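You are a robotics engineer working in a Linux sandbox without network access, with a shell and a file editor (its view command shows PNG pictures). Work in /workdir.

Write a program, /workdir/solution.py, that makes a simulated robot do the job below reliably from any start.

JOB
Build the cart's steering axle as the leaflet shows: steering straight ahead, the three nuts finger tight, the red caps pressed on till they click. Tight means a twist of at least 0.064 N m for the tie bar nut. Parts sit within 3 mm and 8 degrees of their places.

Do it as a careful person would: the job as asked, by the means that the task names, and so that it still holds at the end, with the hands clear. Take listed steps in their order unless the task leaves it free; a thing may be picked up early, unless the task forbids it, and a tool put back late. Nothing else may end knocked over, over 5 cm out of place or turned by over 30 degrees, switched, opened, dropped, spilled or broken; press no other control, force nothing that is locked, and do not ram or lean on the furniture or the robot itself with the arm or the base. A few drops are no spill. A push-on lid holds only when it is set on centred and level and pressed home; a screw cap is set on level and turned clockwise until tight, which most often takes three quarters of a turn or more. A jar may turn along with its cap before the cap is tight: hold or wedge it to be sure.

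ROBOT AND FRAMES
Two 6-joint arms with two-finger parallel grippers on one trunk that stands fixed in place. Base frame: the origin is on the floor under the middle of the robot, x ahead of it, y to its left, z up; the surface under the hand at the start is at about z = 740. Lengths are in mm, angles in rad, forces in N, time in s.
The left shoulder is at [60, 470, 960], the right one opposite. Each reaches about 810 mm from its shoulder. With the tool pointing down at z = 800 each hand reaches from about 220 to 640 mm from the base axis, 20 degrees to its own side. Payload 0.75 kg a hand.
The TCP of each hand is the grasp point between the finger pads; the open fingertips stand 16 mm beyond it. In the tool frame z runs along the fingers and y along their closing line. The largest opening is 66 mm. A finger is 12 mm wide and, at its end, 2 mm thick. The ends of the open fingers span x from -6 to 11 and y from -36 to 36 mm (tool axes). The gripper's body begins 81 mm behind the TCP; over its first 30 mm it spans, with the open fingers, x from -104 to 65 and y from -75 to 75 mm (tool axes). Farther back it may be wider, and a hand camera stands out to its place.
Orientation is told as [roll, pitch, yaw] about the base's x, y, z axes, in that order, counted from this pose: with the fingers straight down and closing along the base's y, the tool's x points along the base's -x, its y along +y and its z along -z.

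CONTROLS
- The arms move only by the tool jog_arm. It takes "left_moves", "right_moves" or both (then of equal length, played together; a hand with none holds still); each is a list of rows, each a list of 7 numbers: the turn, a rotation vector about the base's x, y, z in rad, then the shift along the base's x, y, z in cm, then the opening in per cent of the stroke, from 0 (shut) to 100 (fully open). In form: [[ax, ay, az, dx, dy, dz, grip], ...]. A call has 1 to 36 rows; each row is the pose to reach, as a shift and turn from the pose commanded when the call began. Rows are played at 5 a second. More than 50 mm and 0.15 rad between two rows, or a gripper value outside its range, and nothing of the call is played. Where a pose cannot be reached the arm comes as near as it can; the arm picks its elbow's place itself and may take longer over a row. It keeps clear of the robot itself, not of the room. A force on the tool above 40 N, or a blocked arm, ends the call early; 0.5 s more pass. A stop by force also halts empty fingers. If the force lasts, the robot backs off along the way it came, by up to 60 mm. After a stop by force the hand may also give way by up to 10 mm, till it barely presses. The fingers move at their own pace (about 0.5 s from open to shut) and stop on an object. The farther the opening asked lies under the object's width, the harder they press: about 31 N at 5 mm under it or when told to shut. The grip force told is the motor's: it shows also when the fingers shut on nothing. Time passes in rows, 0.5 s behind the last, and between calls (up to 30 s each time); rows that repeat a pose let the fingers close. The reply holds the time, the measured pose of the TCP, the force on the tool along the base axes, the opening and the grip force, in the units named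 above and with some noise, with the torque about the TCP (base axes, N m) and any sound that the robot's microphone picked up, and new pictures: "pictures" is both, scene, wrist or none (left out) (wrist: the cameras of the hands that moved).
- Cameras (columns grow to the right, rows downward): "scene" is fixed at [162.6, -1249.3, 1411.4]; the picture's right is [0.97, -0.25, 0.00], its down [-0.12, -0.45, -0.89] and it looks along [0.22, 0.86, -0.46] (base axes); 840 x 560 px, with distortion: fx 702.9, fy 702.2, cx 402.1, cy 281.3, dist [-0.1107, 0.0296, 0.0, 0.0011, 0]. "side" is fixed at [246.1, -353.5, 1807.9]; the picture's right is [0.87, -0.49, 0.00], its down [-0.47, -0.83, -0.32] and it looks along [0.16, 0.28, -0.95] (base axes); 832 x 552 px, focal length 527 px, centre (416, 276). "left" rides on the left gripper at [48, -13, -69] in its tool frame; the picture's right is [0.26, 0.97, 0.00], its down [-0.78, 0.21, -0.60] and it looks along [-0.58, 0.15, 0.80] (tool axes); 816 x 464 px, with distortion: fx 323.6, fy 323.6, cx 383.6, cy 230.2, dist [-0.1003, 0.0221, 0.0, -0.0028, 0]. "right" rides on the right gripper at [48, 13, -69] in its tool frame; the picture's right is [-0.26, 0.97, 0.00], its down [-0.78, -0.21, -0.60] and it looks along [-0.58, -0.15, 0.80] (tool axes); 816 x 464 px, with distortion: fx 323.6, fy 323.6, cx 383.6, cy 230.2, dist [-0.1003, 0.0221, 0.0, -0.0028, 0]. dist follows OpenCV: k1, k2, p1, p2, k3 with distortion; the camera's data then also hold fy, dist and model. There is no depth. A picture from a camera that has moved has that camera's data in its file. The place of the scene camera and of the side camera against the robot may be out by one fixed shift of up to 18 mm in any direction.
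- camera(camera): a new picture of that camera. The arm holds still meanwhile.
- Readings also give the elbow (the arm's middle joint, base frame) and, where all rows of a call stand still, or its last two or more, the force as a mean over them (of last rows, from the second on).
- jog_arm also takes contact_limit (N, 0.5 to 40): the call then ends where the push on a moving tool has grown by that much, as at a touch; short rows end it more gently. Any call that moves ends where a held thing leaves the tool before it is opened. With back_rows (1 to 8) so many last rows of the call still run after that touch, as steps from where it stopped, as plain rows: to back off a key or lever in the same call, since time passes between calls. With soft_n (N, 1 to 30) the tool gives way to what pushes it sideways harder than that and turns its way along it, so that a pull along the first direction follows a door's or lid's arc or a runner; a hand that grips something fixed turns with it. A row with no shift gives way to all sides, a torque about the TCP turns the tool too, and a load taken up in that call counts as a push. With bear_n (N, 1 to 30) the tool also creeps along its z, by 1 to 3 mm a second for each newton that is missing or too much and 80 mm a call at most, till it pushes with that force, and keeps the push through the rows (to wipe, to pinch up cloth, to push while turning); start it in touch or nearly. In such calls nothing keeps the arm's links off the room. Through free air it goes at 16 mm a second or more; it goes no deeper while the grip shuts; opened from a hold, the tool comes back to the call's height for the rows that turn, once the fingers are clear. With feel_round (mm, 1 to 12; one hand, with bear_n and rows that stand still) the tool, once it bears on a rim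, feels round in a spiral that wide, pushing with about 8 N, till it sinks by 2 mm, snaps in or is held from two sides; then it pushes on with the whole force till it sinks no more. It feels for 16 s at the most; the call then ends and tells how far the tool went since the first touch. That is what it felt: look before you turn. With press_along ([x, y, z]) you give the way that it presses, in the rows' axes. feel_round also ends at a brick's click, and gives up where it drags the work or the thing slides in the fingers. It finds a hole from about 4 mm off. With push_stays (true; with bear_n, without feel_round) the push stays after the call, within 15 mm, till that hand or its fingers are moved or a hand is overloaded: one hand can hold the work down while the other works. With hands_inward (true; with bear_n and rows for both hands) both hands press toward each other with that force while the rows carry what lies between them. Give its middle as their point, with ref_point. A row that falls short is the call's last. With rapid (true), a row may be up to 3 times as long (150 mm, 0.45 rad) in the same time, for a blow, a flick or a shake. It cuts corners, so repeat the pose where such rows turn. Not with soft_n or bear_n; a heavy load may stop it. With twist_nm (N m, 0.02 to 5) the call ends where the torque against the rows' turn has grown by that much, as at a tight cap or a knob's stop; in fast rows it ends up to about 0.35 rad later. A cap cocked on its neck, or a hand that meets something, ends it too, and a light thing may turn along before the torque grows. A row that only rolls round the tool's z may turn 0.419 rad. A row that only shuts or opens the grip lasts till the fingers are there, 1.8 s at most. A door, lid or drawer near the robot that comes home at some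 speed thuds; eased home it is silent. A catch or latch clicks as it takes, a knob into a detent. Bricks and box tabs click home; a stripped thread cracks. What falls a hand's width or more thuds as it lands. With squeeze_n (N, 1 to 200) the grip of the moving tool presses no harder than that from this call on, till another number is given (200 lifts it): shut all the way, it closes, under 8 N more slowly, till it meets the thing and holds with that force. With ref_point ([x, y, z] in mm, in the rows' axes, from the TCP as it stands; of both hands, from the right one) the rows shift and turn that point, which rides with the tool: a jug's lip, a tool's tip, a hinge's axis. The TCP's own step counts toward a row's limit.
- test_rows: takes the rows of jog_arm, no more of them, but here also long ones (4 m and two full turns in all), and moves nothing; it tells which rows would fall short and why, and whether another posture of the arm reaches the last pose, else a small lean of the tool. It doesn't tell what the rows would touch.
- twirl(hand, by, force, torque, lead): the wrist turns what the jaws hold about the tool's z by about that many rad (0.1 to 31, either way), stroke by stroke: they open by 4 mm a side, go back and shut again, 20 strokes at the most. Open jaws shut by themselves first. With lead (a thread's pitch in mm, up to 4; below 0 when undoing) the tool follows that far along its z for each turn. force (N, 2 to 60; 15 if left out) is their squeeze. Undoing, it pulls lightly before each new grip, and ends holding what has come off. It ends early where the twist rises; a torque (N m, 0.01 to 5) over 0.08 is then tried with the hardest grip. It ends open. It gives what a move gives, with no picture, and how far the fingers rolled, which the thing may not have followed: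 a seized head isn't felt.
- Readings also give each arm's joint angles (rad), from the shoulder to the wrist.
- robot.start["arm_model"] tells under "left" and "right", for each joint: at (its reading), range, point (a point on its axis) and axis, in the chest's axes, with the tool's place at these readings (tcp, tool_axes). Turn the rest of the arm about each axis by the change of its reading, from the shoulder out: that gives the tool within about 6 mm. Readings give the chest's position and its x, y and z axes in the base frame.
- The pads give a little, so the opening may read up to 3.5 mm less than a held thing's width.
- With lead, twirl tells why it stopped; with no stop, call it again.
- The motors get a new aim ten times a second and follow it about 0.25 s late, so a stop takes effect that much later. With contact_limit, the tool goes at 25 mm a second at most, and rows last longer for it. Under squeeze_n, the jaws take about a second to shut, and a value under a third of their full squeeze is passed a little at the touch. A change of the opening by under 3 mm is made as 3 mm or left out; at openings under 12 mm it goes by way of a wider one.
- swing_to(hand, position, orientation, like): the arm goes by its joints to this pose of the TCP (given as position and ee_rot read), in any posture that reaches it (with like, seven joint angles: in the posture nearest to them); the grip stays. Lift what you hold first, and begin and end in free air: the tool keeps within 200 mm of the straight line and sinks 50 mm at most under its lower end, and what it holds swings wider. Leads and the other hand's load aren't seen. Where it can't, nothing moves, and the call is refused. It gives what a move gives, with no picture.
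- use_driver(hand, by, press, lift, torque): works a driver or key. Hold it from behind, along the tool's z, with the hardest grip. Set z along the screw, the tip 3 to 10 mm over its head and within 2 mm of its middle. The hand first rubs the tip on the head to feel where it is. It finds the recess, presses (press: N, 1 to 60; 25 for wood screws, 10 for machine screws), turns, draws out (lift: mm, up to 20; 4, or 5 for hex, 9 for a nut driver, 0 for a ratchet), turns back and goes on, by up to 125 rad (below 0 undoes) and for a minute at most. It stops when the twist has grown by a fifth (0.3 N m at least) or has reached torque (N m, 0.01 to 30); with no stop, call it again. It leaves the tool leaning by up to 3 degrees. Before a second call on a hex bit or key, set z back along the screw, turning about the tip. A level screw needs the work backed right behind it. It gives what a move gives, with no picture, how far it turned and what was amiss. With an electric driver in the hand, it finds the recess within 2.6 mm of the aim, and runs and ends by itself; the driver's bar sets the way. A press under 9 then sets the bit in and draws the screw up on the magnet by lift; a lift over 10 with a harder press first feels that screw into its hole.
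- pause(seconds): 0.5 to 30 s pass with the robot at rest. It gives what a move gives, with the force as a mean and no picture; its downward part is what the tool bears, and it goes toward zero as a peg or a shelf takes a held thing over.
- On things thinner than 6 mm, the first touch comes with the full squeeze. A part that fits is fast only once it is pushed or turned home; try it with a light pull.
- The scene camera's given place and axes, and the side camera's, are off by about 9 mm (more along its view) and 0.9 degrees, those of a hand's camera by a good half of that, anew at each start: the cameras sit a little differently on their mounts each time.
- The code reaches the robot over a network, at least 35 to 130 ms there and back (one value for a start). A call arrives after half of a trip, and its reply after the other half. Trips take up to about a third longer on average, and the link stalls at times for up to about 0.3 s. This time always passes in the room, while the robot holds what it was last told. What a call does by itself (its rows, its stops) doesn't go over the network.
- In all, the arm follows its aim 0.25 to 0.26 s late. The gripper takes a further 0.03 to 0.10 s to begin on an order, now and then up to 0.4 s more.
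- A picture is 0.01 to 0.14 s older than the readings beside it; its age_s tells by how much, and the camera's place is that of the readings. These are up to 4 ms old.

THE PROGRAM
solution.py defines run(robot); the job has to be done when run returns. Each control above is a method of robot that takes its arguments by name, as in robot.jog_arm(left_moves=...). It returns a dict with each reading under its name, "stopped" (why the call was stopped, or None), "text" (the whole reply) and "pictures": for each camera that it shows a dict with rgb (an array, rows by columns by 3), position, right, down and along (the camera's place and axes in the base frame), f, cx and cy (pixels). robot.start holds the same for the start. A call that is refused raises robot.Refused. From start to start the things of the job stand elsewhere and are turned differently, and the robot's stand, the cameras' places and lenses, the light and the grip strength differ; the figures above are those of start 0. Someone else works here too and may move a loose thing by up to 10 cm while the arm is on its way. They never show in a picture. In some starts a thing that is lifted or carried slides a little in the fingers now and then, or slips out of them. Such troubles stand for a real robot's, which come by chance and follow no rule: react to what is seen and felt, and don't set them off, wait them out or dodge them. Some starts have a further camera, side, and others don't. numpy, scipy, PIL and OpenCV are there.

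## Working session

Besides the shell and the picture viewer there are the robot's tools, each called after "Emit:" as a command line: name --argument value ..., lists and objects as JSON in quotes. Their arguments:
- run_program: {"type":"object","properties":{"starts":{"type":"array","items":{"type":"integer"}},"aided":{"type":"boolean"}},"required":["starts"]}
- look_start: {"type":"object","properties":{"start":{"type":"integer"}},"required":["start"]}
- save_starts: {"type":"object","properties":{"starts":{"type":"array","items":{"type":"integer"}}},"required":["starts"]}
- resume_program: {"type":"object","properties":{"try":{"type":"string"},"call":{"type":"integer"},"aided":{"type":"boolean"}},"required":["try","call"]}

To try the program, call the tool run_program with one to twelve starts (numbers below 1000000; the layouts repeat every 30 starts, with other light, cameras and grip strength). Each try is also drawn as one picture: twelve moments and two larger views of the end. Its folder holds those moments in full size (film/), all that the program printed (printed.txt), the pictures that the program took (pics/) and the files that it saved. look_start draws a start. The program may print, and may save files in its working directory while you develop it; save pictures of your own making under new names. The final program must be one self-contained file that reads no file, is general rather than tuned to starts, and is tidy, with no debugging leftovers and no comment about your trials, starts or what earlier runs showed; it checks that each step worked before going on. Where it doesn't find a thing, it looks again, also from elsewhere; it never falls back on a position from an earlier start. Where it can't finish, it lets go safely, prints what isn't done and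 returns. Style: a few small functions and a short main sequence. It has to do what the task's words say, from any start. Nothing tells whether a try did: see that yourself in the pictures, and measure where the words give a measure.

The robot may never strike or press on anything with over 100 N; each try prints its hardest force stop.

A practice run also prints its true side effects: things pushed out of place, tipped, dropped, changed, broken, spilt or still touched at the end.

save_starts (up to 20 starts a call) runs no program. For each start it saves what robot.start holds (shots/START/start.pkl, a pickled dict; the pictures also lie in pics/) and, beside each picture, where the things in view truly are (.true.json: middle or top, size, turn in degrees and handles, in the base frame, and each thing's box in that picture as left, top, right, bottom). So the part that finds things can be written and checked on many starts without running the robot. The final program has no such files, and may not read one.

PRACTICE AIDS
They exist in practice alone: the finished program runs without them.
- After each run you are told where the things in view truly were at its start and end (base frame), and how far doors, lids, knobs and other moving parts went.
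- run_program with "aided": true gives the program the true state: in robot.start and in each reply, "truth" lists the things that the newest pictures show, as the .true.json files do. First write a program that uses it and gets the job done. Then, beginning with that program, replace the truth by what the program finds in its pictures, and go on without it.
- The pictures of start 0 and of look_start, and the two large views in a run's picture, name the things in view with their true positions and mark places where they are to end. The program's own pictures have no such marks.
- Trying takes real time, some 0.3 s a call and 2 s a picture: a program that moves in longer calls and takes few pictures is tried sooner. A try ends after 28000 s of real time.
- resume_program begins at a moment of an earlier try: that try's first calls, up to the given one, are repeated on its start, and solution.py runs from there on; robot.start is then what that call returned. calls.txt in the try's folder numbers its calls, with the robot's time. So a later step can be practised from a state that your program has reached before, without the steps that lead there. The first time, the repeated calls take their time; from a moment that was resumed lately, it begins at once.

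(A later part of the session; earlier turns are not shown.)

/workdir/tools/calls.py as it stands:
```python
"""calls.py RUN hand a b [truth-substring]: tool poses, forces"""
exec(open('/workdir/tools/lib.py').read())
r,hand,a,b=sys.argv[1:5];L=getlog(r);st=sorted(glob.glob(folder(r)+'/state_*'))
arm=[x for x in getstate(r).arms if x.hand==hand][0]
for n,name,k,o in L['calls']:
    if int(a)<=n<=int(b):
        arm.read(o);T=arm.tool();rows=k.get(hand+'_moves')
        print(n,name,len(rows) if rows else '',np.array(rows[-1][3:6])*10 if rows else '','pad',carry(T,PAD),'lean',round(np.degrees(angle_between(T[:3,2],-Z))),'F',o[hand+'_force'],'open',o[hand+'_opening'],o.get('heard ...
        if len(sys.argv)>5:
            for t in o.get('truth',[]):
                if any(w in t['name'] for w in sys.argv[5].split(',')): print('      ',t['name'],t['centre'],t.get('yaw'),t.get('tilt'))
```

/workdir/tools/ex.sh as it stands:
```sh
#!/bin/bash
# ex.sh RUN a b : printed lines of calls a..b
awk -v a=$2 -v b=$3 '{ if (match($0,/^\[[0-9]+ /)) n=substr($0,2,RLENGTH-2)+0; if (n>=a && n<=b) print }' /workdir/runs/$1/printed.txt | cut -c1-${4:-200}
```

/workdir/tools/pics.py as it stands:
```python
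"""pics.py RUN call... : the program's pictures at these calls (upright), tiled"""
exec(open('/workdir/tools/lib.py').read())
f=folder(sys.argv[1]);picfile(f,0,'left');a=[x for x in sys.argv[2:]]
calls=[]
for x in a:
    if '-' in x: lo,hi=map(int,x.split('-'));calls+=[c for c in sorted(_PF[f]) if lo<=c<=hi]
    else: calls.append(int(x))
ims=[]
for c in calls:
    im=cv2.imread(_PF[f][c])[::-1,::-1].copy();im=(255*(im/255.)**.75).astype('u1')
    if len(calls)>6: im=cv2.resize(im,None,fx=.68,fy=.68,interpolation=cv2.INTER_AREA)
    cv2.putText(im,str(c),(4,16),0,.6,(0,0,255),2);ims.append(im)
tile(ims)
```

```bash
cd /workdir && python3 tools/calls.py 029_start84 right 658 671 | cut -c1-220; sed -n '/^66[0-9]/p' runs/029_start84/calls.txt | cut -c1-200; cat src/g_moving.py
```

```text
658 jog_arm 2 [-0.81  0.93 -1.99] pad [ 39.26 -71.69  65.56] lean 32 F [0.0, -0.5, -1.2] open 33.2  
659 jog_arm 2 [-0.2   1.45  3.75] pad [ 38.39 -70.38  65.53] lean 32 F [-0.5, -0.3, -1.0] open 33.2  
660 jog_arm 3 [  1.72  -2.19 -13.08] pad [ 40.2  -68.24  63.75] lean 33 F [-2.6, -0.4, 7.6] open 33.2  
661 jog_arm 3 [ 4.92  4.73 39.51] pad [ 38.71 -69.51  73.73] lean 32 F [0.7, -0.4, -5.0] open 33.2  
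662 jog_arm 3 [-1.87 -1.49  7.96] pad [ 38.23 -70.07  82.39] lean 32 F [1.7, 1.2, -4.4] open 33.2  
663 jog_arm 3 [-0.92 -0.8   8.62] pad [ 37.33 -71.16  89.  ] lean 32 F [-0.8, -0.3, -4.9] open 33.2  
664 jog_arm 4 [0. 0. 0.] pad [ 37.63 -70.85  90.01] lean 32 F [0.0, 0.6, -4.5] open 33.2  
665 jog_arm 5 [ 68.07  86.06 -68.  ] pad [105.66  19.65  35.17] lean 32 F [-8.0, -3.9, -0.7] open 33.2  
666 jog_arm 6 [  6.35  -3.44 -13.82] pad [110.49  16.42  22.93] lean 32 F [-1.8, -2.1, -0.8] open 33.2  
667 jog_arm 6 [ -2.81  -0.39 -13.04] pad [109.36  15.81  10.44] lean 32 F [3.6, 1.2, -1.7] open 33.2  
668 jog_arm 2 [1.79 0.84 6.35] pad [108.94  15.41  10.  ] lean 32 F [-4.9, -3.3, -1.9] open 33.2  
669 jog_arm 4 [0. 0. 0.] pad [109.13  15.94   9.73] lean 32 F [-4.0, -1.1, -0.5] open 40.2  
670 jog_arm 6 [ 0.34  0.25 49.29] pad [110.08  16.74  49.05] lean 33 F [5.0, 2.2, -2.4] open 40.2  
671 jog_arm 18 [-103.31  -49.62   57.57] pad [ 12.38 -39.94 114.04] lean 8 F [4.8, 5.2, -0.3] open 40.2  
660 1406.1 s jog_arm
661 1407.5 s jog_arm
662 1408.7 s jog_arm
663 1409.9 s jog_arm
664 1411.4 s jog_arm
665 1413.1 s jog_arm
666 1414.9 s jog_arm
667 1416.8 s jog_arm
668 1417.9 s jog_arm
669 1419.3 s jog_arm

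# ---------------------------------------------------------------- moving about and looking

RAISE = np.array([0, -1.0, 0, 0, 1.0, 0])
PARKING = pose((250, 0, -10), DOWN)


def travel(bench, arm, goal, picture=False):
    """Takes the tool to a pose, over everything that stands between, once the other arm is out of the way."""
    for other in bench.arms:
        if other is not arm and not other.parked:
            park(bench, other)
    arm.aims.append(goal)
    hop(bench, arm, goal, picture)


def hop(bench, arm, goal, picture=False):
    relief, points = bench.relief(arm.load), arm.hand_points()
    way = np.linspace(arm.q, arm.joints(goal), 30)
    for lift in np.arange(0, 0.5, 0.02):
        if relief.clearance(carry(arm.tool(way + lift * RAISE), points), 9).min() > 16 and clears_deck(way + lift * RAISE).all():
            break
    if not arm.follow([way[0] + lift * RAISE, way[-1] + lift * RAISE, way[-1]] if lift else [way[-1]], picture=picture):
        raise Trouble(f'the {arm.hand} arm was stopped on its way')


def park(bench, arm):
    hop(bench, arm, shifted(PARKING, arm.shoulder))
    arm.parked = True


def look_at(bench, arm, place, distance, earlier=(), floor=45):
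    """A picture of a place, with the hand turned otherwise than at the earlier tool poses."""
    bearing = np.arctan2(*(place - arm.shoulder)[1::-1])
    angles = np.mgrid[bearing:bearing + 1, -0.6:0.31:0.15, -1.6:1.61:0.2].reshape(3, -1).T
    rotations = np.tile(Rotation.from_euler('ZYZ', angles).as_matrix() @ DOWN, (4, 1, 1))
    sights, further = rotations @ unit(np.array([-0.25, 0.1 * arm.side, 0.96])), np.repeat([1, 1.15, 1.35, 1.7], len(angles))
    tools = pose(place - sights * (distance * further)[:, None] - rotations @ arm.mount[:3, 3], rotations)
    cost = 4 * further + 2 * sights[:, 2] + 0.1 * norm(arm.joints(tools) - arm.q, axis=1) + arm.dislike(tools)
    for tool in earlier:
        apart = Rotation.from_matrix(rotations @ tool[:3, :3].T).magnitude()
        cost += np.exp(-apart / 0.5) + np.exp(-angle_between(sights, place - carry(tool, arm.mount[:3, 3])) / 0.3)
    clear = bench.relief(arm.load).clearance(carry(tools, arm.hand_points()), 18) > floor
    cost[~(clear & arm.reaches(tools))] = np.inf
    if np.isinf(cost.min()):
        raise Trouble(f'the {arm.hand} hand cannot look at {place.round()}')
    travel(bench, arm, tools[cost.argmin()], picture=True)
    return arm.look()


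def observe(bench, link, along=40, earlier=()):
    """Measures a link's angle from a picture of a place along its lever, and gives that picture."""
    place = carry(link.pose, X * along)
    view = look_at(bench, bench.nearest_arm(place), place, 170, [view.tool for view in earlier], 20)
    bench.track(view, link, 0.45)
    return view


def find_jig(bench, arm):
    """Places the arm against the jig by one view of the beam. Gives that view and what was known of the arm's errors before."""
    views = []
    for x, y in ((0, 0), (0, 40), (-60, 0), (60, 0), (0, -80), (0, 100)):
        arm.errors = arm.nominal.copy()
        views.append(look_at(bench, arm, np.array([x, y * arm.side, 0.0]), 320, [view.tool for view in views], 70))
        beam_pose = find_beam(views[-1])
        prior = arm.errors - np.r_[beam_pose[:3, 3], np.zeros(15)]
        arm.errors[:4] = *carry(inverse(beam_pose), arm.shoulder), -yaw_of(beam_pose)
        if fit_errors(arm, views[-1:], prior, (20, 12, 7, 4))[0] > 0.62:
            return views[-1], prior
    arm.errors = arm.nominal.copy()
    raise Trouble(f'the {arm.hand} camera does not find the beam')


def calibrate(bench, arm):
    """Learns the arm's errors from views of the jig, which then go on over this arm's half of the table."""
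    view, prior = find_jig(bench, arm)
    views = [view]
    for x, y, distance in SURVEY:
        place = np.array([x, y * arm.side, 0.0])
        views.append(look_at(bench, arm, place, distance, [view.tool for view in views if view.aims_near(place)]))
        fit_errors(arm, views, prior, (20, 12, 7, 4) if len(views) < 5 else (10, 5))
    if np.median(fit_errors(arm, views, prior, (3, 2.5))) < 0.4:
        raise Trouble(f"the {arm.hand} camera's pictures do not fit the jig")
    bench.views += views


SURVEY = [(0, 60, 280), (0, 100, 240), (40, 40, 260), (0, 130, 180), (0, 85, 180), (130, 150, 260), (-90, 160, 240), (-90, 180, 240),
          (140, 260, 260), (150, 400, 280), (120, 420, 280), (-60, 400, 260), (-60, 380, 260)]
```

```bash
cd /workdir && python3 tools/pics.py 029_start84 579-594 641 645 646 655 659-670
```

```text
Traceback (most recent call last):
  File "/workdir/tools/pics.py", line 10, in <module>
    im=cv2.imread(_PF[f][c])[::-1,::-1].copy();im=(255*(im/255.)**.75).astype('u1')
                  ~~~~~~^^^
KeyError: 645
```

```bash
cd /workdir && grep -h "at grasp" runs/02[6-9]_start*/printed.txt | python3 -c "
import sys,re,numpy as np
z=[];L=[]
for l in sys.stdin:
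    v=re.findall(r'-?\d+\.?\d*',l.split('at grasp')[1]); z.append(float(v[2]))
z=np.array(z);print(len(z),np.percentile(z,[0,1,5,50,95,99,100]));print(np.sort(z)[-25:])"; grep -n -A2 "at grasp" runs/02[6-9]_start*/printed.txt | awk '/at grasp/{split($0,a,"at grasp"); gsub(/[\[\]]/," ",a[2]); split(a[2],v," "); show=(v[3]>4.5)?3:0} show>0{print; show--}' | cut -c6-170; tools/ex.sh 029_start76 150 215 170
```

```text
1691 [-4.59  -2.732 -1.69   0.09   2.34   7.879 49.87 ]
[ 5.96  6.06  6.16  6.39  6.41  6.52  7.16  7.86  8.05  8.17  9.09  9.51
 11.82 13.5  13.85 15.06 15.47 15.97 17.93 18.02 18.32 19.03 27.99 37.89
 49.87]
026_start13/printed.txt:188:[281 648s] at grasp [-0.24  0.26  4.76 -0.41 -0.62  0.9 ]
026_start13/printed.txt-189-[284 651s] gripped [-1.61 -0.63 -3.32 -0.63  1.53 -0.49] 0.0 of 22.0
026_start13/printed.txt-190-Trying again, as the fingers have missed the red cap.
027_start11/printed.txt:376:[535 1012s] at grasp [-0.45 -0.46  5.75 -0.27 -0.   -0.1 ]
027_start11/printed.txt-377-[536 1014s] gripped [-4.34 -4.28  5.86 -0.36  0.08 -0.52] 0.0 of 32.0
027_start11/printed.txt:378:[542 1022s] at grasp [ 0.76 -1.35  5.64 -0.37 -0.23 -0.37]
027_start11/printed.txt-379-[543 1024s] gripped [-4.25 -5.98  6.15 -0.23  0.08 -0.29] 0.0 of 32.0
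027_start11/printed.txt:380:[549 1032s] at grasp [ 0.53  0.73  5.24  0.1   0.15 -0.06]
027_start11/printed.txt-381-[550 1033s] gripped [-3.15 -3.95  4.92 -0.1  -0.23 -0.13] 0.0 of 32.0
027_start11/printed.txt-382-[553 1038s] MARK washer
027_start11/printed.txt:413:[598 1136s] at grasp [ 1.89 -0.6   4.59 -0.81 -0.28  0.16]
027_start11/printed.txt-414-[599 1138s] gripped [-5.83 -5.93  4.38 -0.51 -0.11 -0.87] 0.0 of 32.0
027_start11/printed.txt:487:[666 1337s] at grasp [-0.33 -1.08  5.56 -0.16 -0.24 -0.54]
027_start11/printed.txt-488-[667 1338s] gripped [-8.61 -7.59  4.87 -0.32 -0.22 -1.52] 0.0 of 32.0
027_start11/printed.txt:498:[693 1389s] at grasp [ 4.21  1.2   9.51  0.43 -1.04 -0.18]
027_start11/printed.txt-499-[694 1391s] gripped [ 2.6  -2.1   1.32 -0.14 -0.19 -0.46] 0.0 of 20.0
027_start11/printed.txt-500-Trying again, as the fingers have missed the washer.
027_start11/printed.txt:502:[703 1408s] at grasp [ 1.51 -0.77  7.16 -0.14 -0.18 -0.03]
027_start11/printed.txt-503-[704 1410s] gripped [ -9.16 -10.62   7.    -0.57   0.28  -0.92] 0.0 of 32.0
027_start11/printed.txt:504:[710 1420s] at grasp [-0.58 -2.67  6.06 -0.19 -0.21 -0.14]
027_start11/printed.txt-505-[711 1421s] gripped [-12.93 -13.49   5.98  -0.77  -0.3   -1.65] 0.0 of 32.0
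027_start11/printed.txt:896:[1467 2803s] at grasp [ 1.93 -0.03  6.16 -0.2  -0.18 -0.16]
027_start11/printed.txt-897-[1468 2804s] gripped [-1.03 -6.22  5.99 -0.85 -0.35  0.08] 0.0 of 22.0
027_start11/printed.txt:898:[1474 2812s] at grasp [ 1.04 -0.42  5.96 -0.33 -0.29 -0.15]
027_start11/printed.txt-899-[1475 2814s] gripped [-5.54 -8.54  6.28 -0.68 -0.21 -0.83] 0.0 of 22.0
027_start11/printed.txt:1000:[1638 3097s] at grasp [ 3.07  0.54  6.39 -0.61 -0.41  0.04]
027_start11/printed.txt-1001-[1639 3099s] gripped [ 0.47 -2.47  6.39 -0.64 -0.36  0.26] 13.3 of 22.0
027_start11/printed.txt-1002-[1642 3103s] MARK nut
027_start20/printed.txt:341:[479 937s] at grasp [ 7.99 -2.8  13.85 -1.46 -1.15  0.49]
027_start20/printed.txt-342-[480 939s] gripped [ 2.33 -0.71  0.39 -0.19 -0.19  0.19] 0.0 of 22.0
027_start20/printed.txt-343-Trying again, as the fingers have missed the red cap.
027_start20/printed.txt:397:[600 1280s] at grasp [ 1.36  3.79 27.99 -1.32 -0.71  2.5 ]
027_start20/printed.txt-398-[602 1282s] CALL jog_arm stopped in row 1 (right hand): the force on the tool passed its limit at 51 N (the readings are from after the s
027_start20/printed.txt-399-[603 1282s] gripped [-5.19  6.56 22.6   2.9   3.15  1.02] 28.8 of 22.0
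027_start20/printed.txt:409:[618 1327s] at grasp [ 7.06  1.39 37.89  0.04 -2.98  0.17]
027_start20/printed.txt-410-[619 1328s] CALL jog_arm stopped in row 3 (right hand): the force on the tool passed its limit at 63 N (the readings are from after the s
027_start20/printed.txt-411-[621 1330s] CALL jog_arm stopped in row 2 (right hand): the force on the tool passed its limit at 49 N (the readings are from after the s
027_start24/printed.txt:334:[495 1004s] at grasp [ 1.04 -3.56  9.09 -0.34 -0.63  0.17]
027_start24/printed.txt-335-[496 1005s] gripped [ 1.55 -5.43  9.73 -0.93 -1.07 -0.07] 14.1 of 15.6
027_start24/printed.txt-336-[497 1007s] in hand 0.85 14.1 [ 3.19  0.44 -0.21] [-0.1   0.89 -0.24]
027_start24/printed.txt:657:[975 1950s] at grasp [ 1.15 -0.76  5.69  0.18 -0.23 -0.09]
027_start24/printed.txt-658-[976 1952s] gripped [ 0.2  -0.95  5.26  0.46 -0.11 -0.12] 12.2 of 13.0
027_start24/printed.txt-659-[977 1954s] CALL jog_arm stopped in row 3 (right hand): the held thing left the tool; the commanded pose is now the measured one []
027_start29/printed.txt:93:[131 316s] at grasp [ 2.99  1.22 13.5  -0.05 -0.87  0.03]
027_start29/printed.txt-94-[132 317s] CALL jog_arm stopped in row 1 (right hand): the force on the tool passed its limit at 58 N (the readings are from after the sto
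027_start29/printed.txt-95-[133 318s] gripped [-4.36  0.38 13.89 -0.6   0.02  0.03] 28.8 of 21.6
027_start3/printed.txt:369:[507 1022s] at grasp [ 1.65  5.93 15.97  1.59 -0.36  0.69]
027_start3/printed.txt-370-[508 1024s] gripped [-2.96 11.35 14.89  1.8  -0.67  0.36] 0.0 of 32.0
027_start3/printed.txt:371:[515 1033s] at grasp [ 2.16  3.63 15.47  1.46 -0.67  0.33]
027_start3/printed.txt-372-[516 1035s] gripped [-1.64  7.55 14.38  1.72 -0.57  0.08] 0.0 of 32.0
027_start3/printed.txt:373:[522 1043s] at grasp [ 0.65  4.45 15.06  1.56 -0.19  0.8 ]
027_start3/printed.txt-374-[523 1045s] gripped [-3.26  8.27 13.86  1.54 -0.08  0.63] 0.0 of 32.0
027_start3/printed.txt-375-[526 1049s] MARK spacer
027_start3/printed.txt:387:[549 1104s] at grasp [27.84  6.19 49.87  3.92 -3.34 -1.35]
027_start3/printed.txt-388-[550 1106s] gripped [25.64  3.34 38.48  2.74 -2.22 -1.37] 0.0 of 15.6
027_start3/printed.txt-389-Trying again, as the fingers have missed the spacer.
027_start3/printed.txt:391:[559 1125s] at grasp [ 0.49 -6.76 19.03 -1.61 -0.97 -0.26]
027_start3/printed.txt-392-[560 1126s] gripped [ 0.64 -8.15 16.59 -1.79 -0.96 -0.3 ] 0.0 of 32.0
027_start3/printed.txt:393:[567 1135s] at grasp [-2.32 -5.21 18.02 -0.98 -0.75 -0.28]
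027_start3/printed.txt-394-[568 1138s] gripped [-2.79 -7.71 15.66 -1.3  -0.78 -0.62] 0.0 of 32.0
027_start3/printed.txt:395:[575 1147s] at grasp [-1.18 -5.99 17.93 -1.3  -0.5  -0.1 ]
027_start3/printed.txt-396-[576 1148s] CALL jog_arm stopped in row 1 (left hand): the force on the tool passed its limit at 40 N (the readings are from after the sto
027_start3/printed.txt-397-[577 1149s] gripped [-2.64 -6.7  18.77 -1.19 -0.67 -0.25] 43.8 of 32.0
027_start3/printed.txt:494:[754 1472s] at grasp [ 2.25 -1.57  8.05 -0.57 -0.53  0.2 ]
027_start3/printed.txt-495-[755 1474s] gripped [ 4.53 -0.72  7.77 -0.61 -0.9   0.19] 33.2 of 32.0
027_start3/printed.txt-496-[756 1474s] track yoke 0.09 [ 0.06 -0.27 -0.42] -66.4
027_start3/printed.txt:523:[800 1552s] at grasp [ 2.47 -0.45  8.17 -0.52 -0.43  0.28]
027_start3/printed.txt-524-[801 1553s] gripped [ 3.96  0.02  7.88 -0.59 -0.59  0.58] 33.0 of 32.0
027_start3/printed.txt-525-[802 1554s] track yoke 0.12 [ 0.45  0.84 -0.27] -65.2
027_start3/printed.txt:552:[847 1632s] at grasp [ 2.79 -2.04  7.86 -0.75 -0.68  0.56]
027_start3/printed.txt-553-[848 1634s] gripped [ 4.46 -1.18  7.86 -0.84 -0.89  0.46] 33.4 of 32.0
027_start3/printed.txt-554-[849 1635s] track yoke 0.12 [ 0.33  0.33 -0.5 ] -65.3
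027_start3/printed.txt:591:[901 1721s] at grasp [ 0.9  -2.28  6.41 -0.7  -0.29  0.88]
027_start3/printed.txt-592-[902 1722s] gripped [ 0.9  -1.74  3.63 -0.35 -0.09  0.66] 32.8 of 32.0
027_start3/printed.txt-593-[903 1724s] track yoke 0.14 [-0.6   0.02 -0.08] -61.6
028_start40/printed.txt:55:[104 333s] at grasp [ 0.31  0.35  4.85  0.28 -0.22  0.01]
028_start40/printed.txt-56-[106 335s] gripped [ 0.43 -1.28  0.91  0.05 -0.33  0.05] 23.8 of 24.6
028_start40/printed.txt-57-[107 337s] in hand 0.79 23.8 [0.18 0.77 0.42] [ 0.05 -1.02 -0.02]
028_start42/printed.txt:256:[377 803s] at grasp [ 2.28 -1.01  6.52 -0.13 -0.5  -0.2 ]
028_start42/printed.txt-257-[380 806s] gripped [-1.03 -0.14  2.17  0.05  0.5   0.16] 14.8 of 15.6
028_start42/printed.txt-258-[381 808s] in hand 0.26 14.8 [ 0.61  0.46 -0.17] [-0.16  0.98 -0.01]
028_start55/printed.txt:139:[196 455s] at grasp [ 1.55 -0.79  5.66 -0.31 -0.48 -0.02]
028_start55/printed.txt-140-[199 459s] gripped [-0.03  0.02  1.81  0.02 -0.33 -0.17] 21.0 of 21.6
028_start55/printed.txt-141-[200 460s] in hand 0.59 21.0 [-0.71  0.02 -0.05] [-0.34 -0.09 -0.04]
029_start66/printed.txt:330:[519 1242s] at grasp [ 4.43 -1.32 11.82 -0.69 -0.99 -0.03]
029_start66/printed.txt-331-[522 1246s] gripped [ 1.82 -0.01  4.16  0.77 -0.68  0.05] 14.8 of 15.6
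029_start66/printed.txt-332-[523 1247s] in hand 0.81 14.8 [ 0.15  0.63 -0.63] [ 0.01 -0.   -0.05]
029_start76/printed.txt:116:[164 419s] at grasp [ 4.44  0.25 18.32  0.02 -1.49 -0.51]
029_start76/printed.txt-117-[165 420s] CALL jog_arm stopped in row 1 (right hand): the force on the tool passed its limit at 64 N (the readings are from after the st
029_start76/printed.txt-118-[166 421s] gripped [ 5.95 -6.04 16.07 -0.15 -1.74 -0.69] 17.4 of 21.6
[150 388s] gripped [ 0.27  0.66 -0.12 -0.09 -0.07  0.21] 14.8 of 15.6
[151 389s] in hand 0.61 14.8 [-0.02 -0.33 -0.46] [0.11 2.47 0.02]
[154 395s] set down [ 0.11 -0.49  0.11  0.01 -0.2   0.26]
[157 400s] examine spacer 0.76 [105.54 319.22   5.05] moved [ 0.34  0.14 -0.48] tilt 0
[157 400s] MARK yoke
[160 413s] examine yoke 0.82 [  91.45 -432.67   13.93] moved [1.83 7.75 0.14] tilt 3
[160 413s] plan right 1.6 True [ 0.   0.  32.7] tilt 12
[164 419s] at grasp [ 4.44  0.25 18.32  0.02 -1.49 -0.51]
[165 420s] CALL jog_arm stopped in row 1 (right hand): the force on the tool passed its limit at 64 N (the readings are from after the stop); the commanded pose is now th
[166 421s] gripped [ 5.95 -6.04 16.07 -0.15 -1.74 -0.69] 17.4 of 21.6
Trying again, as the fingers have missed the yoke.
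[169 426s] MARK yoke
[171 432s] seek yoke [  91. -438.    0.]
[171 432s] identify yoke [  90. -446.] [  93. -445.   14.] 0.91 6
[174 442s] examine yoke 0.88 [  92.32 -445.27   13.65] moved [-0.21 -0.02  0.1 ] tilt 6
[174 442s] plan right 2.1 True [ 0.   0.  32.7] tilt 10
[177 447s] at grasp [ 0.47 -0.58 -0.19  0.14 -0.27 -0.21]
[178 448s] gripped [-0.03 -0.88 -0.69  0.14 -0.27 -0.21] 21.6 of 21.6
[179 450s] in hand 0.91 21.6 [ 0.43 -0.24 -0.27] [-0.25 -0.49  0.17]
[181 455s] in hand 0.94 21.6 [ 0.11  0.16 -0.13] [-0.18  0.71 -0.33]
[181 455s] track beam 0.54 [-0.04  0.13  0.14] 0.0
[183 457s] lined up [0. 0.] [ 0.49 -0.12 43.88 -0.41  0.22  0.16]
[184 458s] threading [ 0.63  0.45 34.61  0.54 -0.12 -0.15] rise 42 [1.0, 1.6, 5.2]
[185 460s] down 0 [ 1.37  1.15 33.25  0.96 -0.46 -0.27] [-8.3, -9.4, 13.4]
[186 461s] down 1 [ 1.83  1.57 32.7   0.83 -0.34 -0.4 ] [-11.3, -14.3, 13.2]
[187 462s] down 2 [ 2.76  1.99 32.65 -0.11 -1.69 -0.4 ] [-12.8, -15.6, 11.7]
[188 463s] down 3 [ 2.47  2.17 31.8   2.22 -1.55 -0.13] [-3.4, -2.3, 7.0]
[189 464s] down 4 [ 2.27  2.17 31.69  1.44  0.48 -0.08] [-10.6, -12.5, 10.4]
[190 466s] down 5 [ 2.5   2.   30.41 -0.2  -0.96 -0.27] [-9.6, -11.7, 10.4]
Trying again, as the yoke sticks on its pin.
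[199 484s] set down [-1.61  0.16 -2.29 -0.04  0.47  0.17]
[202 488s] examine yoke 0.83 [ -99.05 -321.05   16.22] moved [ 2.46 -1.75  1.21] tilt 0
[202 488s] MARK yoke
[205 500s] examine yoke 0.79 [ -98.6  -321.     15.84] moved [ 0.45  0.04 -0.38] tilt 0
[205 500s] plan right 1.4 True [ 0.   0.  32.7] tilt 15
[208 505s] at grasp [-0.11 -1.18 -1.37 -0.04  0.2  -0.14]
[209 506s] gripped [-0.01 -1.18 -1.47 -0.04  0.2  -0.14] 21.6 of 21.6
[210 508s] in hand 0.76 21.6 [ 0.05  0.56 -0.61] [-0.03 -0.06 -0.19]
[212 513s] in hand 0.68 21.6 [0.94 0.13 0.21] [-0.15  0.68 -0.04]
[212 513s] track beam 0.56 [-0.96 -0.26 -0.15] 0.0
```

```bash
cd /workdir && cat runs/02[89]_start*/printed.txt | grep "^Trying again\|^Stopped" | sed 's/at \[.*\]//' | sort | uniq -c | sort -rn | head -40; for r in runs/02[89]_start*; do echo -n "$(basename $r): $(grep -c '^Trying again' $r/printed.txt) $(tail -1 $r/calls.txt | cut -d' ' -f1,2); "; done
```

```text
     18 Trying again, as no hand can take the tie bar.
     14 Trying again, as no hand can take the nut.
     12 Trying again, as the red cap does not go on its pin.
      9 Trying again, as no nut is to be found.
      7 Trying again, as no hand can take the spacer.
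      6 Trying again, as no spacer is to be found.
      3 Trying again, as the yoke sticks on its pin.
      3 Trying again, as the thrust collar is not where it was seen.
      3 Trying again, as the spacer lay under the steering.
      3 Trying again, as the nut is not where it was seen.
      3 Trying again, as the left arm was stopped on its way.
      3 Trying again, as the fingers have missed the nut.
      3 Trying again, as no tie bar is to be found.
      2 Trying again, as the tie bar is not on all three studs.
      2 Trying again, as the tie bar does not go on its pin.
      2 Trying again, as the thrust collar sticks on its pin.
      2 Trying again, as the spacer is not where it was seen.
      2 Trying again, as the right knuckle is not where it was seen.
      2 Trying again, as the nut is not between the fingers.
      2 Trying again, as a red cap does not click.
      2 Stopped, as no hand can take the tie bar. Not done: the tie bar, the washers, the nuts, the drawbar pin, steering straight ahead.
      1 Trying again, as the yoke has turned between the fingers.
      1 Trying again, as the washer is not between the fingers.
      1 Trying again, as the tie bar is not between the fingers.
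      1 Trying again, as the thrust collar has turned between the fingers.
      1 Trying again, as the thrust collar does not go on its pin.
      1 Trying again, as the right knuckle sticks on its pin.
      1 Trying again, as the right knuckle is not between the fingers.
      1 Trying again, as the right arm was stopped on its way.
      1 Trying again, as the nut lay under the steering.
      1 Trying again, as the left knuckle is not where it was seen.
      1 Trying again, as the fingers have missed the yoke.
      1 Trying again, as the fingers have missed the tie bar.
      1 Trying again, as the fingers have missed the thrust collar.
      1 Stopped, as the red cap does not go on its pin. Not done: the red caps, the spacers, the tie bar, the washers, the nuts, the drawbar pin, steering straight ahead.
      1 Stopped, as the left camera's pictures do not fit the jig. Not done: finding the parts, the thrust collars, the yoke and the knuckles, the red caps, the spacers, the tie bar, the washers, the nuts, the drawbar pin, steering straight ahead.
      1 Stopped, as no spacer is to be found. Not done: the spacers, the tie bar, the washers, the nuts, the drawbar pin, steering straight ahead.
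      1 Stopped, as no nut is to be found. Not done: the nuts, the drawbar pin, steering straight ahead.
028_start30: 5 1032 2285.8; 028_start33: 1 941 2014.5; 028_start36: 12 627 1552.2; 028_start38: 0 970 2034.5; 028_start40: 12 866 2392.1; 028_start42: 1 948 1998.5; 028_start44: 1 943 1979.1; 028_start47: 2 925 1937.6; 028_start49: 13 1332 3253.5; 028_start55: 5 1000 2070.8; 028_start57: 1 935 1920.8; 028_start58: 1 947 1915.8; 029_start66: 1 1028 2255.4; 029_start70: 15 1115 2656.8; 029_start71: 3 987 2045.6; 029_start73: 3 1047 2107.8; 029_start75: 0 40 127.6; 029_start76: 4 1127 2328.5; 029_start78: 14 763 1407.9; 029_start79: 0 885 1777.2; 029_start80: 1 1070 2197.8; 029_start81: 2 1043 2214.4; 029_start83: 2 1058 2193.1; 029_start84: 15 984 2564.6; 
```

```bash
cd /workdir && grep -n "Trying again\|MARK nut\|Stopped" runs/029_start70/printed.txt | cut -c1-120 | head -50
```

```text
113:Trying again, as the right knuckle is not where it was seen.
197:Trying again, as the red cap does not go on its pin.
424:Trying again, as the washer is not between the fingers.
473:[654 1390s] MARK nut
481:[668 1426s] MARK nut
544:[776 1630s] MARK nut
587:[855 1786s] MARK nut
589:Trying again, as no hand can take the nut.
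590:[857 1795s] MARK nut
616:Trying again, as no nut is to be found.
617:[898 1935s] MARK nut
634:Trying again, as no hand can take the nut.
635:[927 2028s] MARK nut
664:Trying again, as no nut is to be found.
665:[963 2151s] MARK nut
688:Trying again, as no hand can take the nut.
689:[1005 2297s] MARK nut
695:Trying again, as the fingers have missed the nut.
696:[1016 2324s] MARK nut
701:Trying again, as no hand can take the nut.
702:[1024 2354s] MARK nut
704:Trying again, as no hand can take the nut.
705:[1026 2363s] MARK nut
730:Trying again, as no nut is to be found.
731:[1061 2480s] MARK nut
738:Trying again, as the fingers have missed the nut.
739:[1073 2513s] MARK nut
744:Trying again, as no hand can take the nut.
745:[1079 2532s] MARK nut
769:Trying again, as no nut is to be found.
770:Stopped, as no nut is to be found. Not done: the nuts, the drawbar pin, steering straight ahead.
```

```bash
cd /workdir && sed -n '585,770p' runs/029_start70/printed.txt | grep -v "seek nut" | cut -c1-150 | head -110; python3 - <<'E'
import json,glob
import sys
sys.path.insert(0,'tools')
E
ls runs/029_start70 | head -20
```

```text
[853 1783s] stroke True 0.05 False 12.2 [2.3, 2.3, 7.2] [-0.06, 0.11, 0.05] [('ar nut', [462.0, -123.0, 809.0], -17.0, 1)]
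[855 1786s] track yoke 0.45 [ 0.21 -0.46 -0.45] -65.1
[855 1786s] MARK nut
[857 1795s] examine nut 0.78 [-139.04 -317.46   -5.23] moved [0.09 0.02 0.17] tilt 90
Trying again, as no hand can take the nut.
[857 1795s] MARK nut
[859 1802s] identify nut [-138. -320.] [-139. -317.   -5.] 0.1 90
[861 1810s] identify nut [-138. -320.] [-139. -317.   -5.] 0.29 90
[864 1820s] identify nut [-138. -320.] [-139. -318.   -6.] 0.76 100
[883 1882s] identify nut [174. 112.] [163. 112.  15.] -0.16 61
[886 1891s] identify nut [174. 112.] [164. 114.  13.] -0.21 0
[889 1902s] identify nut [54. -8.] [41.  7.  7.] 0.36 90
[892 1914s] examine nut 0.03 [38.88 11.95  4.  ] moved [-1.73  4.98 -3.35] tilt 0
[894 1922s] identify nut [-180. -230.] [-188. -233.   -8.] -0.55 0
[896 1928s] identify nut [-180. -230.] [-189. -230.   -8.] -0.55 0
Trying again, as no nut is to be found.
[898 1935s] MARK nut
[920 2004s] identify nut [180. 418.] [157. 401.   4.] -0.06 0
[922 2011s] identify nut [180. 418.] [166. 396.   4.] 0.0 0
[925 2021s] identify nut [-138. -320.] [-139. -317.   -5.] 0.56 84
[927 2028s] examine nut 0.4 [-138.92 -318.06   -5.22] moved [-0.03 -0.89 -0.42] tilt 90
Trying again, as no hand can take the nut.
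[927 2028s] MARK nut
[929 2036s] identify nut [-138. -320.] [-139. -317.   -4.] 0.86 88
[931 2043s] identify nut [-138. -320.] [-139. -318.   -5.] 0.16 90
[933 2050s] identify nut [-144. -320.] [-139. -319.   -8.] -0.33 0
[939 2069s] identify nut [-150. -314.] [-140. -320.   -8.] 0.04 180
[939 2069s] identify nut [-180. -368.] [-189. -364.   -8.] -0.53 0
[948 2097s] identify nut [180. 424.] [172. 426.  -8.] -0.48 0
[952 2109s] identify nut [ 54. -56.] [ 47. -41.   7.] 0.04 90
[954 2116s] identify nut [18. 28.] [33.  4.  4.] 0.15 180
[957 2127s] examine nut 0.0 [35.97 -1.52  4.  ] moved [ 2.71 -5.2   0.  ] tilt 0
[959 2136s] identify nut [18. 28.] [33.  4.  4.] 0.15 180
[961 2144s] identify nut [  36. -104.] [  37. -107.    6.] 0.0 90
[963 2151s] identify nut [  36. -104.] [  37. -107.    6.] 0.0 90
Trying again, as no nut is to be found.
[963 2151s] MARK nut
[973 2184s] identify nut [  48. -200.] [  43. -192.    7.] -0.19 90
[981 2210s] identify nut [36.  4.] [38.  2.  7.] -0.01 90
[985 2226s] identify nut [ 60. 328.] [ 58. 334.   4.] -0.62 0
[1000 2277s] identify nut [-144. -320.] [-139. -318.   -5.] 0.18 86
[1003 2287s] examine nut 0.97 [-139.08 -317.51   -5.3 ] moved [-0.1   0.18  0.12] tilt 89
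[1005 2297s] examine nut 0.76 [-138.8  -317.9    -5.18] moved [ 0.28 -0.39  0.13] tilt 90
Trying again, as no hand can take the nut.
[1005 2297s] MARK nut
[1007 2305s] examine nut 0.74 [-139.04 -317.74   -4.6 ] moved [-0.24  0.17  0.58] tilt 90
[1009 2314s] examine nut 0.77 [-138.88 -317.84   -4.61] moved [ 0.16 -0.1  -0.01] tilt 88
[1009 2314s] plan right 26.1 False [-104.   -360.09    6.46] tilt 2
[1012 2318s] at grasp [-0.19 -1.11  0.64 -0.07  0.21 -0.02]
[1013 2320s] gripped [ 0.72 -0.55  0.63 -0.07  0.09 -0.02] 0.0 of 14.6
Trying again, as the fingers have missed the nut.
[1016 2324s] MARK nut
[1019 2334s] identify nut [-138. -314.] [-139. -318.   -6.] 0.71 98
[1021 2342s] examine nut 0.82 [-138.79 -317.51   -4.97] moved [0.32 0.06 0.79] tilt 86
[1024 2354s] examine nut 0.75 [-138.72 -317.64   -5.32] moved [ 0.06 -0.13 -0.35] tilt 90
Trying again, as no hand can take the nut.
[1024 2354s] MARK nut
[1026 2363s] examine nut 0.77 [-139.17 -317.65   -4.92] moved [-0.45 -0.01  0.4 ] tilt 90
Trying again, as no hand can take the nut.
[1026 2363s] MARK nut
[1028 2369s] identify nut [-138. -320.] [-139. -318.   -6.] 0.88 95
[1028 2369s] identify nut [-138. -416.] [-141. -400.    4.] -0.55 0
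[1030 2375s] identify nut [-138. -320.] [-139. -318.   -6.] 0.87 95
[1030 2375s] identify nut [-138. -416.] [-141. -400.    4.] -0.55 0
[1032 2383s] identify nut [-138. -320.] [-139. -318.   -5.] 0.86 90
[1043 2421s] identify nut [180. 424.] [147. 432.  -8.] -0.26 0
[1045 2427s] identify nut [180. 424.] [147. 432.  -8.] -0.26 0
[1051 2446s] identify nut [180. 418.] [190. 403.  -8.] -0.57 0
Trying again, as no nut is to be found.
[1061 2480s] MARK nut
[1063 2488s] identify nut [-138. -320.] [-139. -318.   -6.] 0.9 101
[1066 2502s] examine nut 0.8 [-138.89 -317.75   -5.39] moved [0.24 0.32 0.16] tilt 90
[1066 2502s] plan right 27.8 False [-104.   -360.07    6.7 ] tilt 5
[1069 2507s] at grasp [ 0.2   0.02  1.17  0.2  -0.21 -0.11]
[1070 2508s] gripped [-0.37  0.53  0.97  0.31 -0.2  -0.22] 0.0 of 14.6
Trying again, as the fingers have missed the nut.
[1073 2513s] MARK nut
[1075 2520s] identify nut [-138. -320.] [-139. -321.   -5.] 0.27 90
[1077 2527s] examine nut 0.74 [-139.17 -321.65   -5.04] moved [ 0.21 -0.64 -0.3 ] tilt 90
[1079 2532s] examine nut 0.73 [-138.94 -321.28   -5.  ] moved [0.23 0.37 0.04] tilt 90
Trying again, as no hand can take the nut.
[1079 2532s] MARK nut
[1081 2539s] identify nut [-138. -320.] [-140. -322.   -5.] 0.81 90
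[1083 2545s] identify nut [-138. -320.] [-140. -321.   -5.] 0.72 90
[1083 2545s] identify nut [-138. -416.] [-141. -401.    4.] -0.67 0
[1083 2545s] identify nut [-138. -224.] [-103. -226.    4.] -0.12 0
[1085 2556s] identify nut [-138. -320.] [-139. -322.   -7.] 0.66 97
[1098 2601s] identify nut [180. 418.] [190. 409.  -8.] -0.75 0
[1100 2607s] identify nut [180. 418.] [190. 407.  -8.] -0.5 0
Trying again, as no nut is to be found.
Stopped, as no nut is to be found. Not done: the nuts, the drawbar pin, steering straight ahead.
calls.txt
film
film.png
log.pkl
pics
printed.txt
solution.py
state_0084.pkl
state_0106.pkl
state_0126.pkl
state_0147.pkl
state_0169.pkl
state_0171.pkl
state_0193.pkl
state_0217.pkl
state_0246.pkl
state_0304.pkl
state_0331.pkl
state_0369.pkl
state_0382.pkl
```

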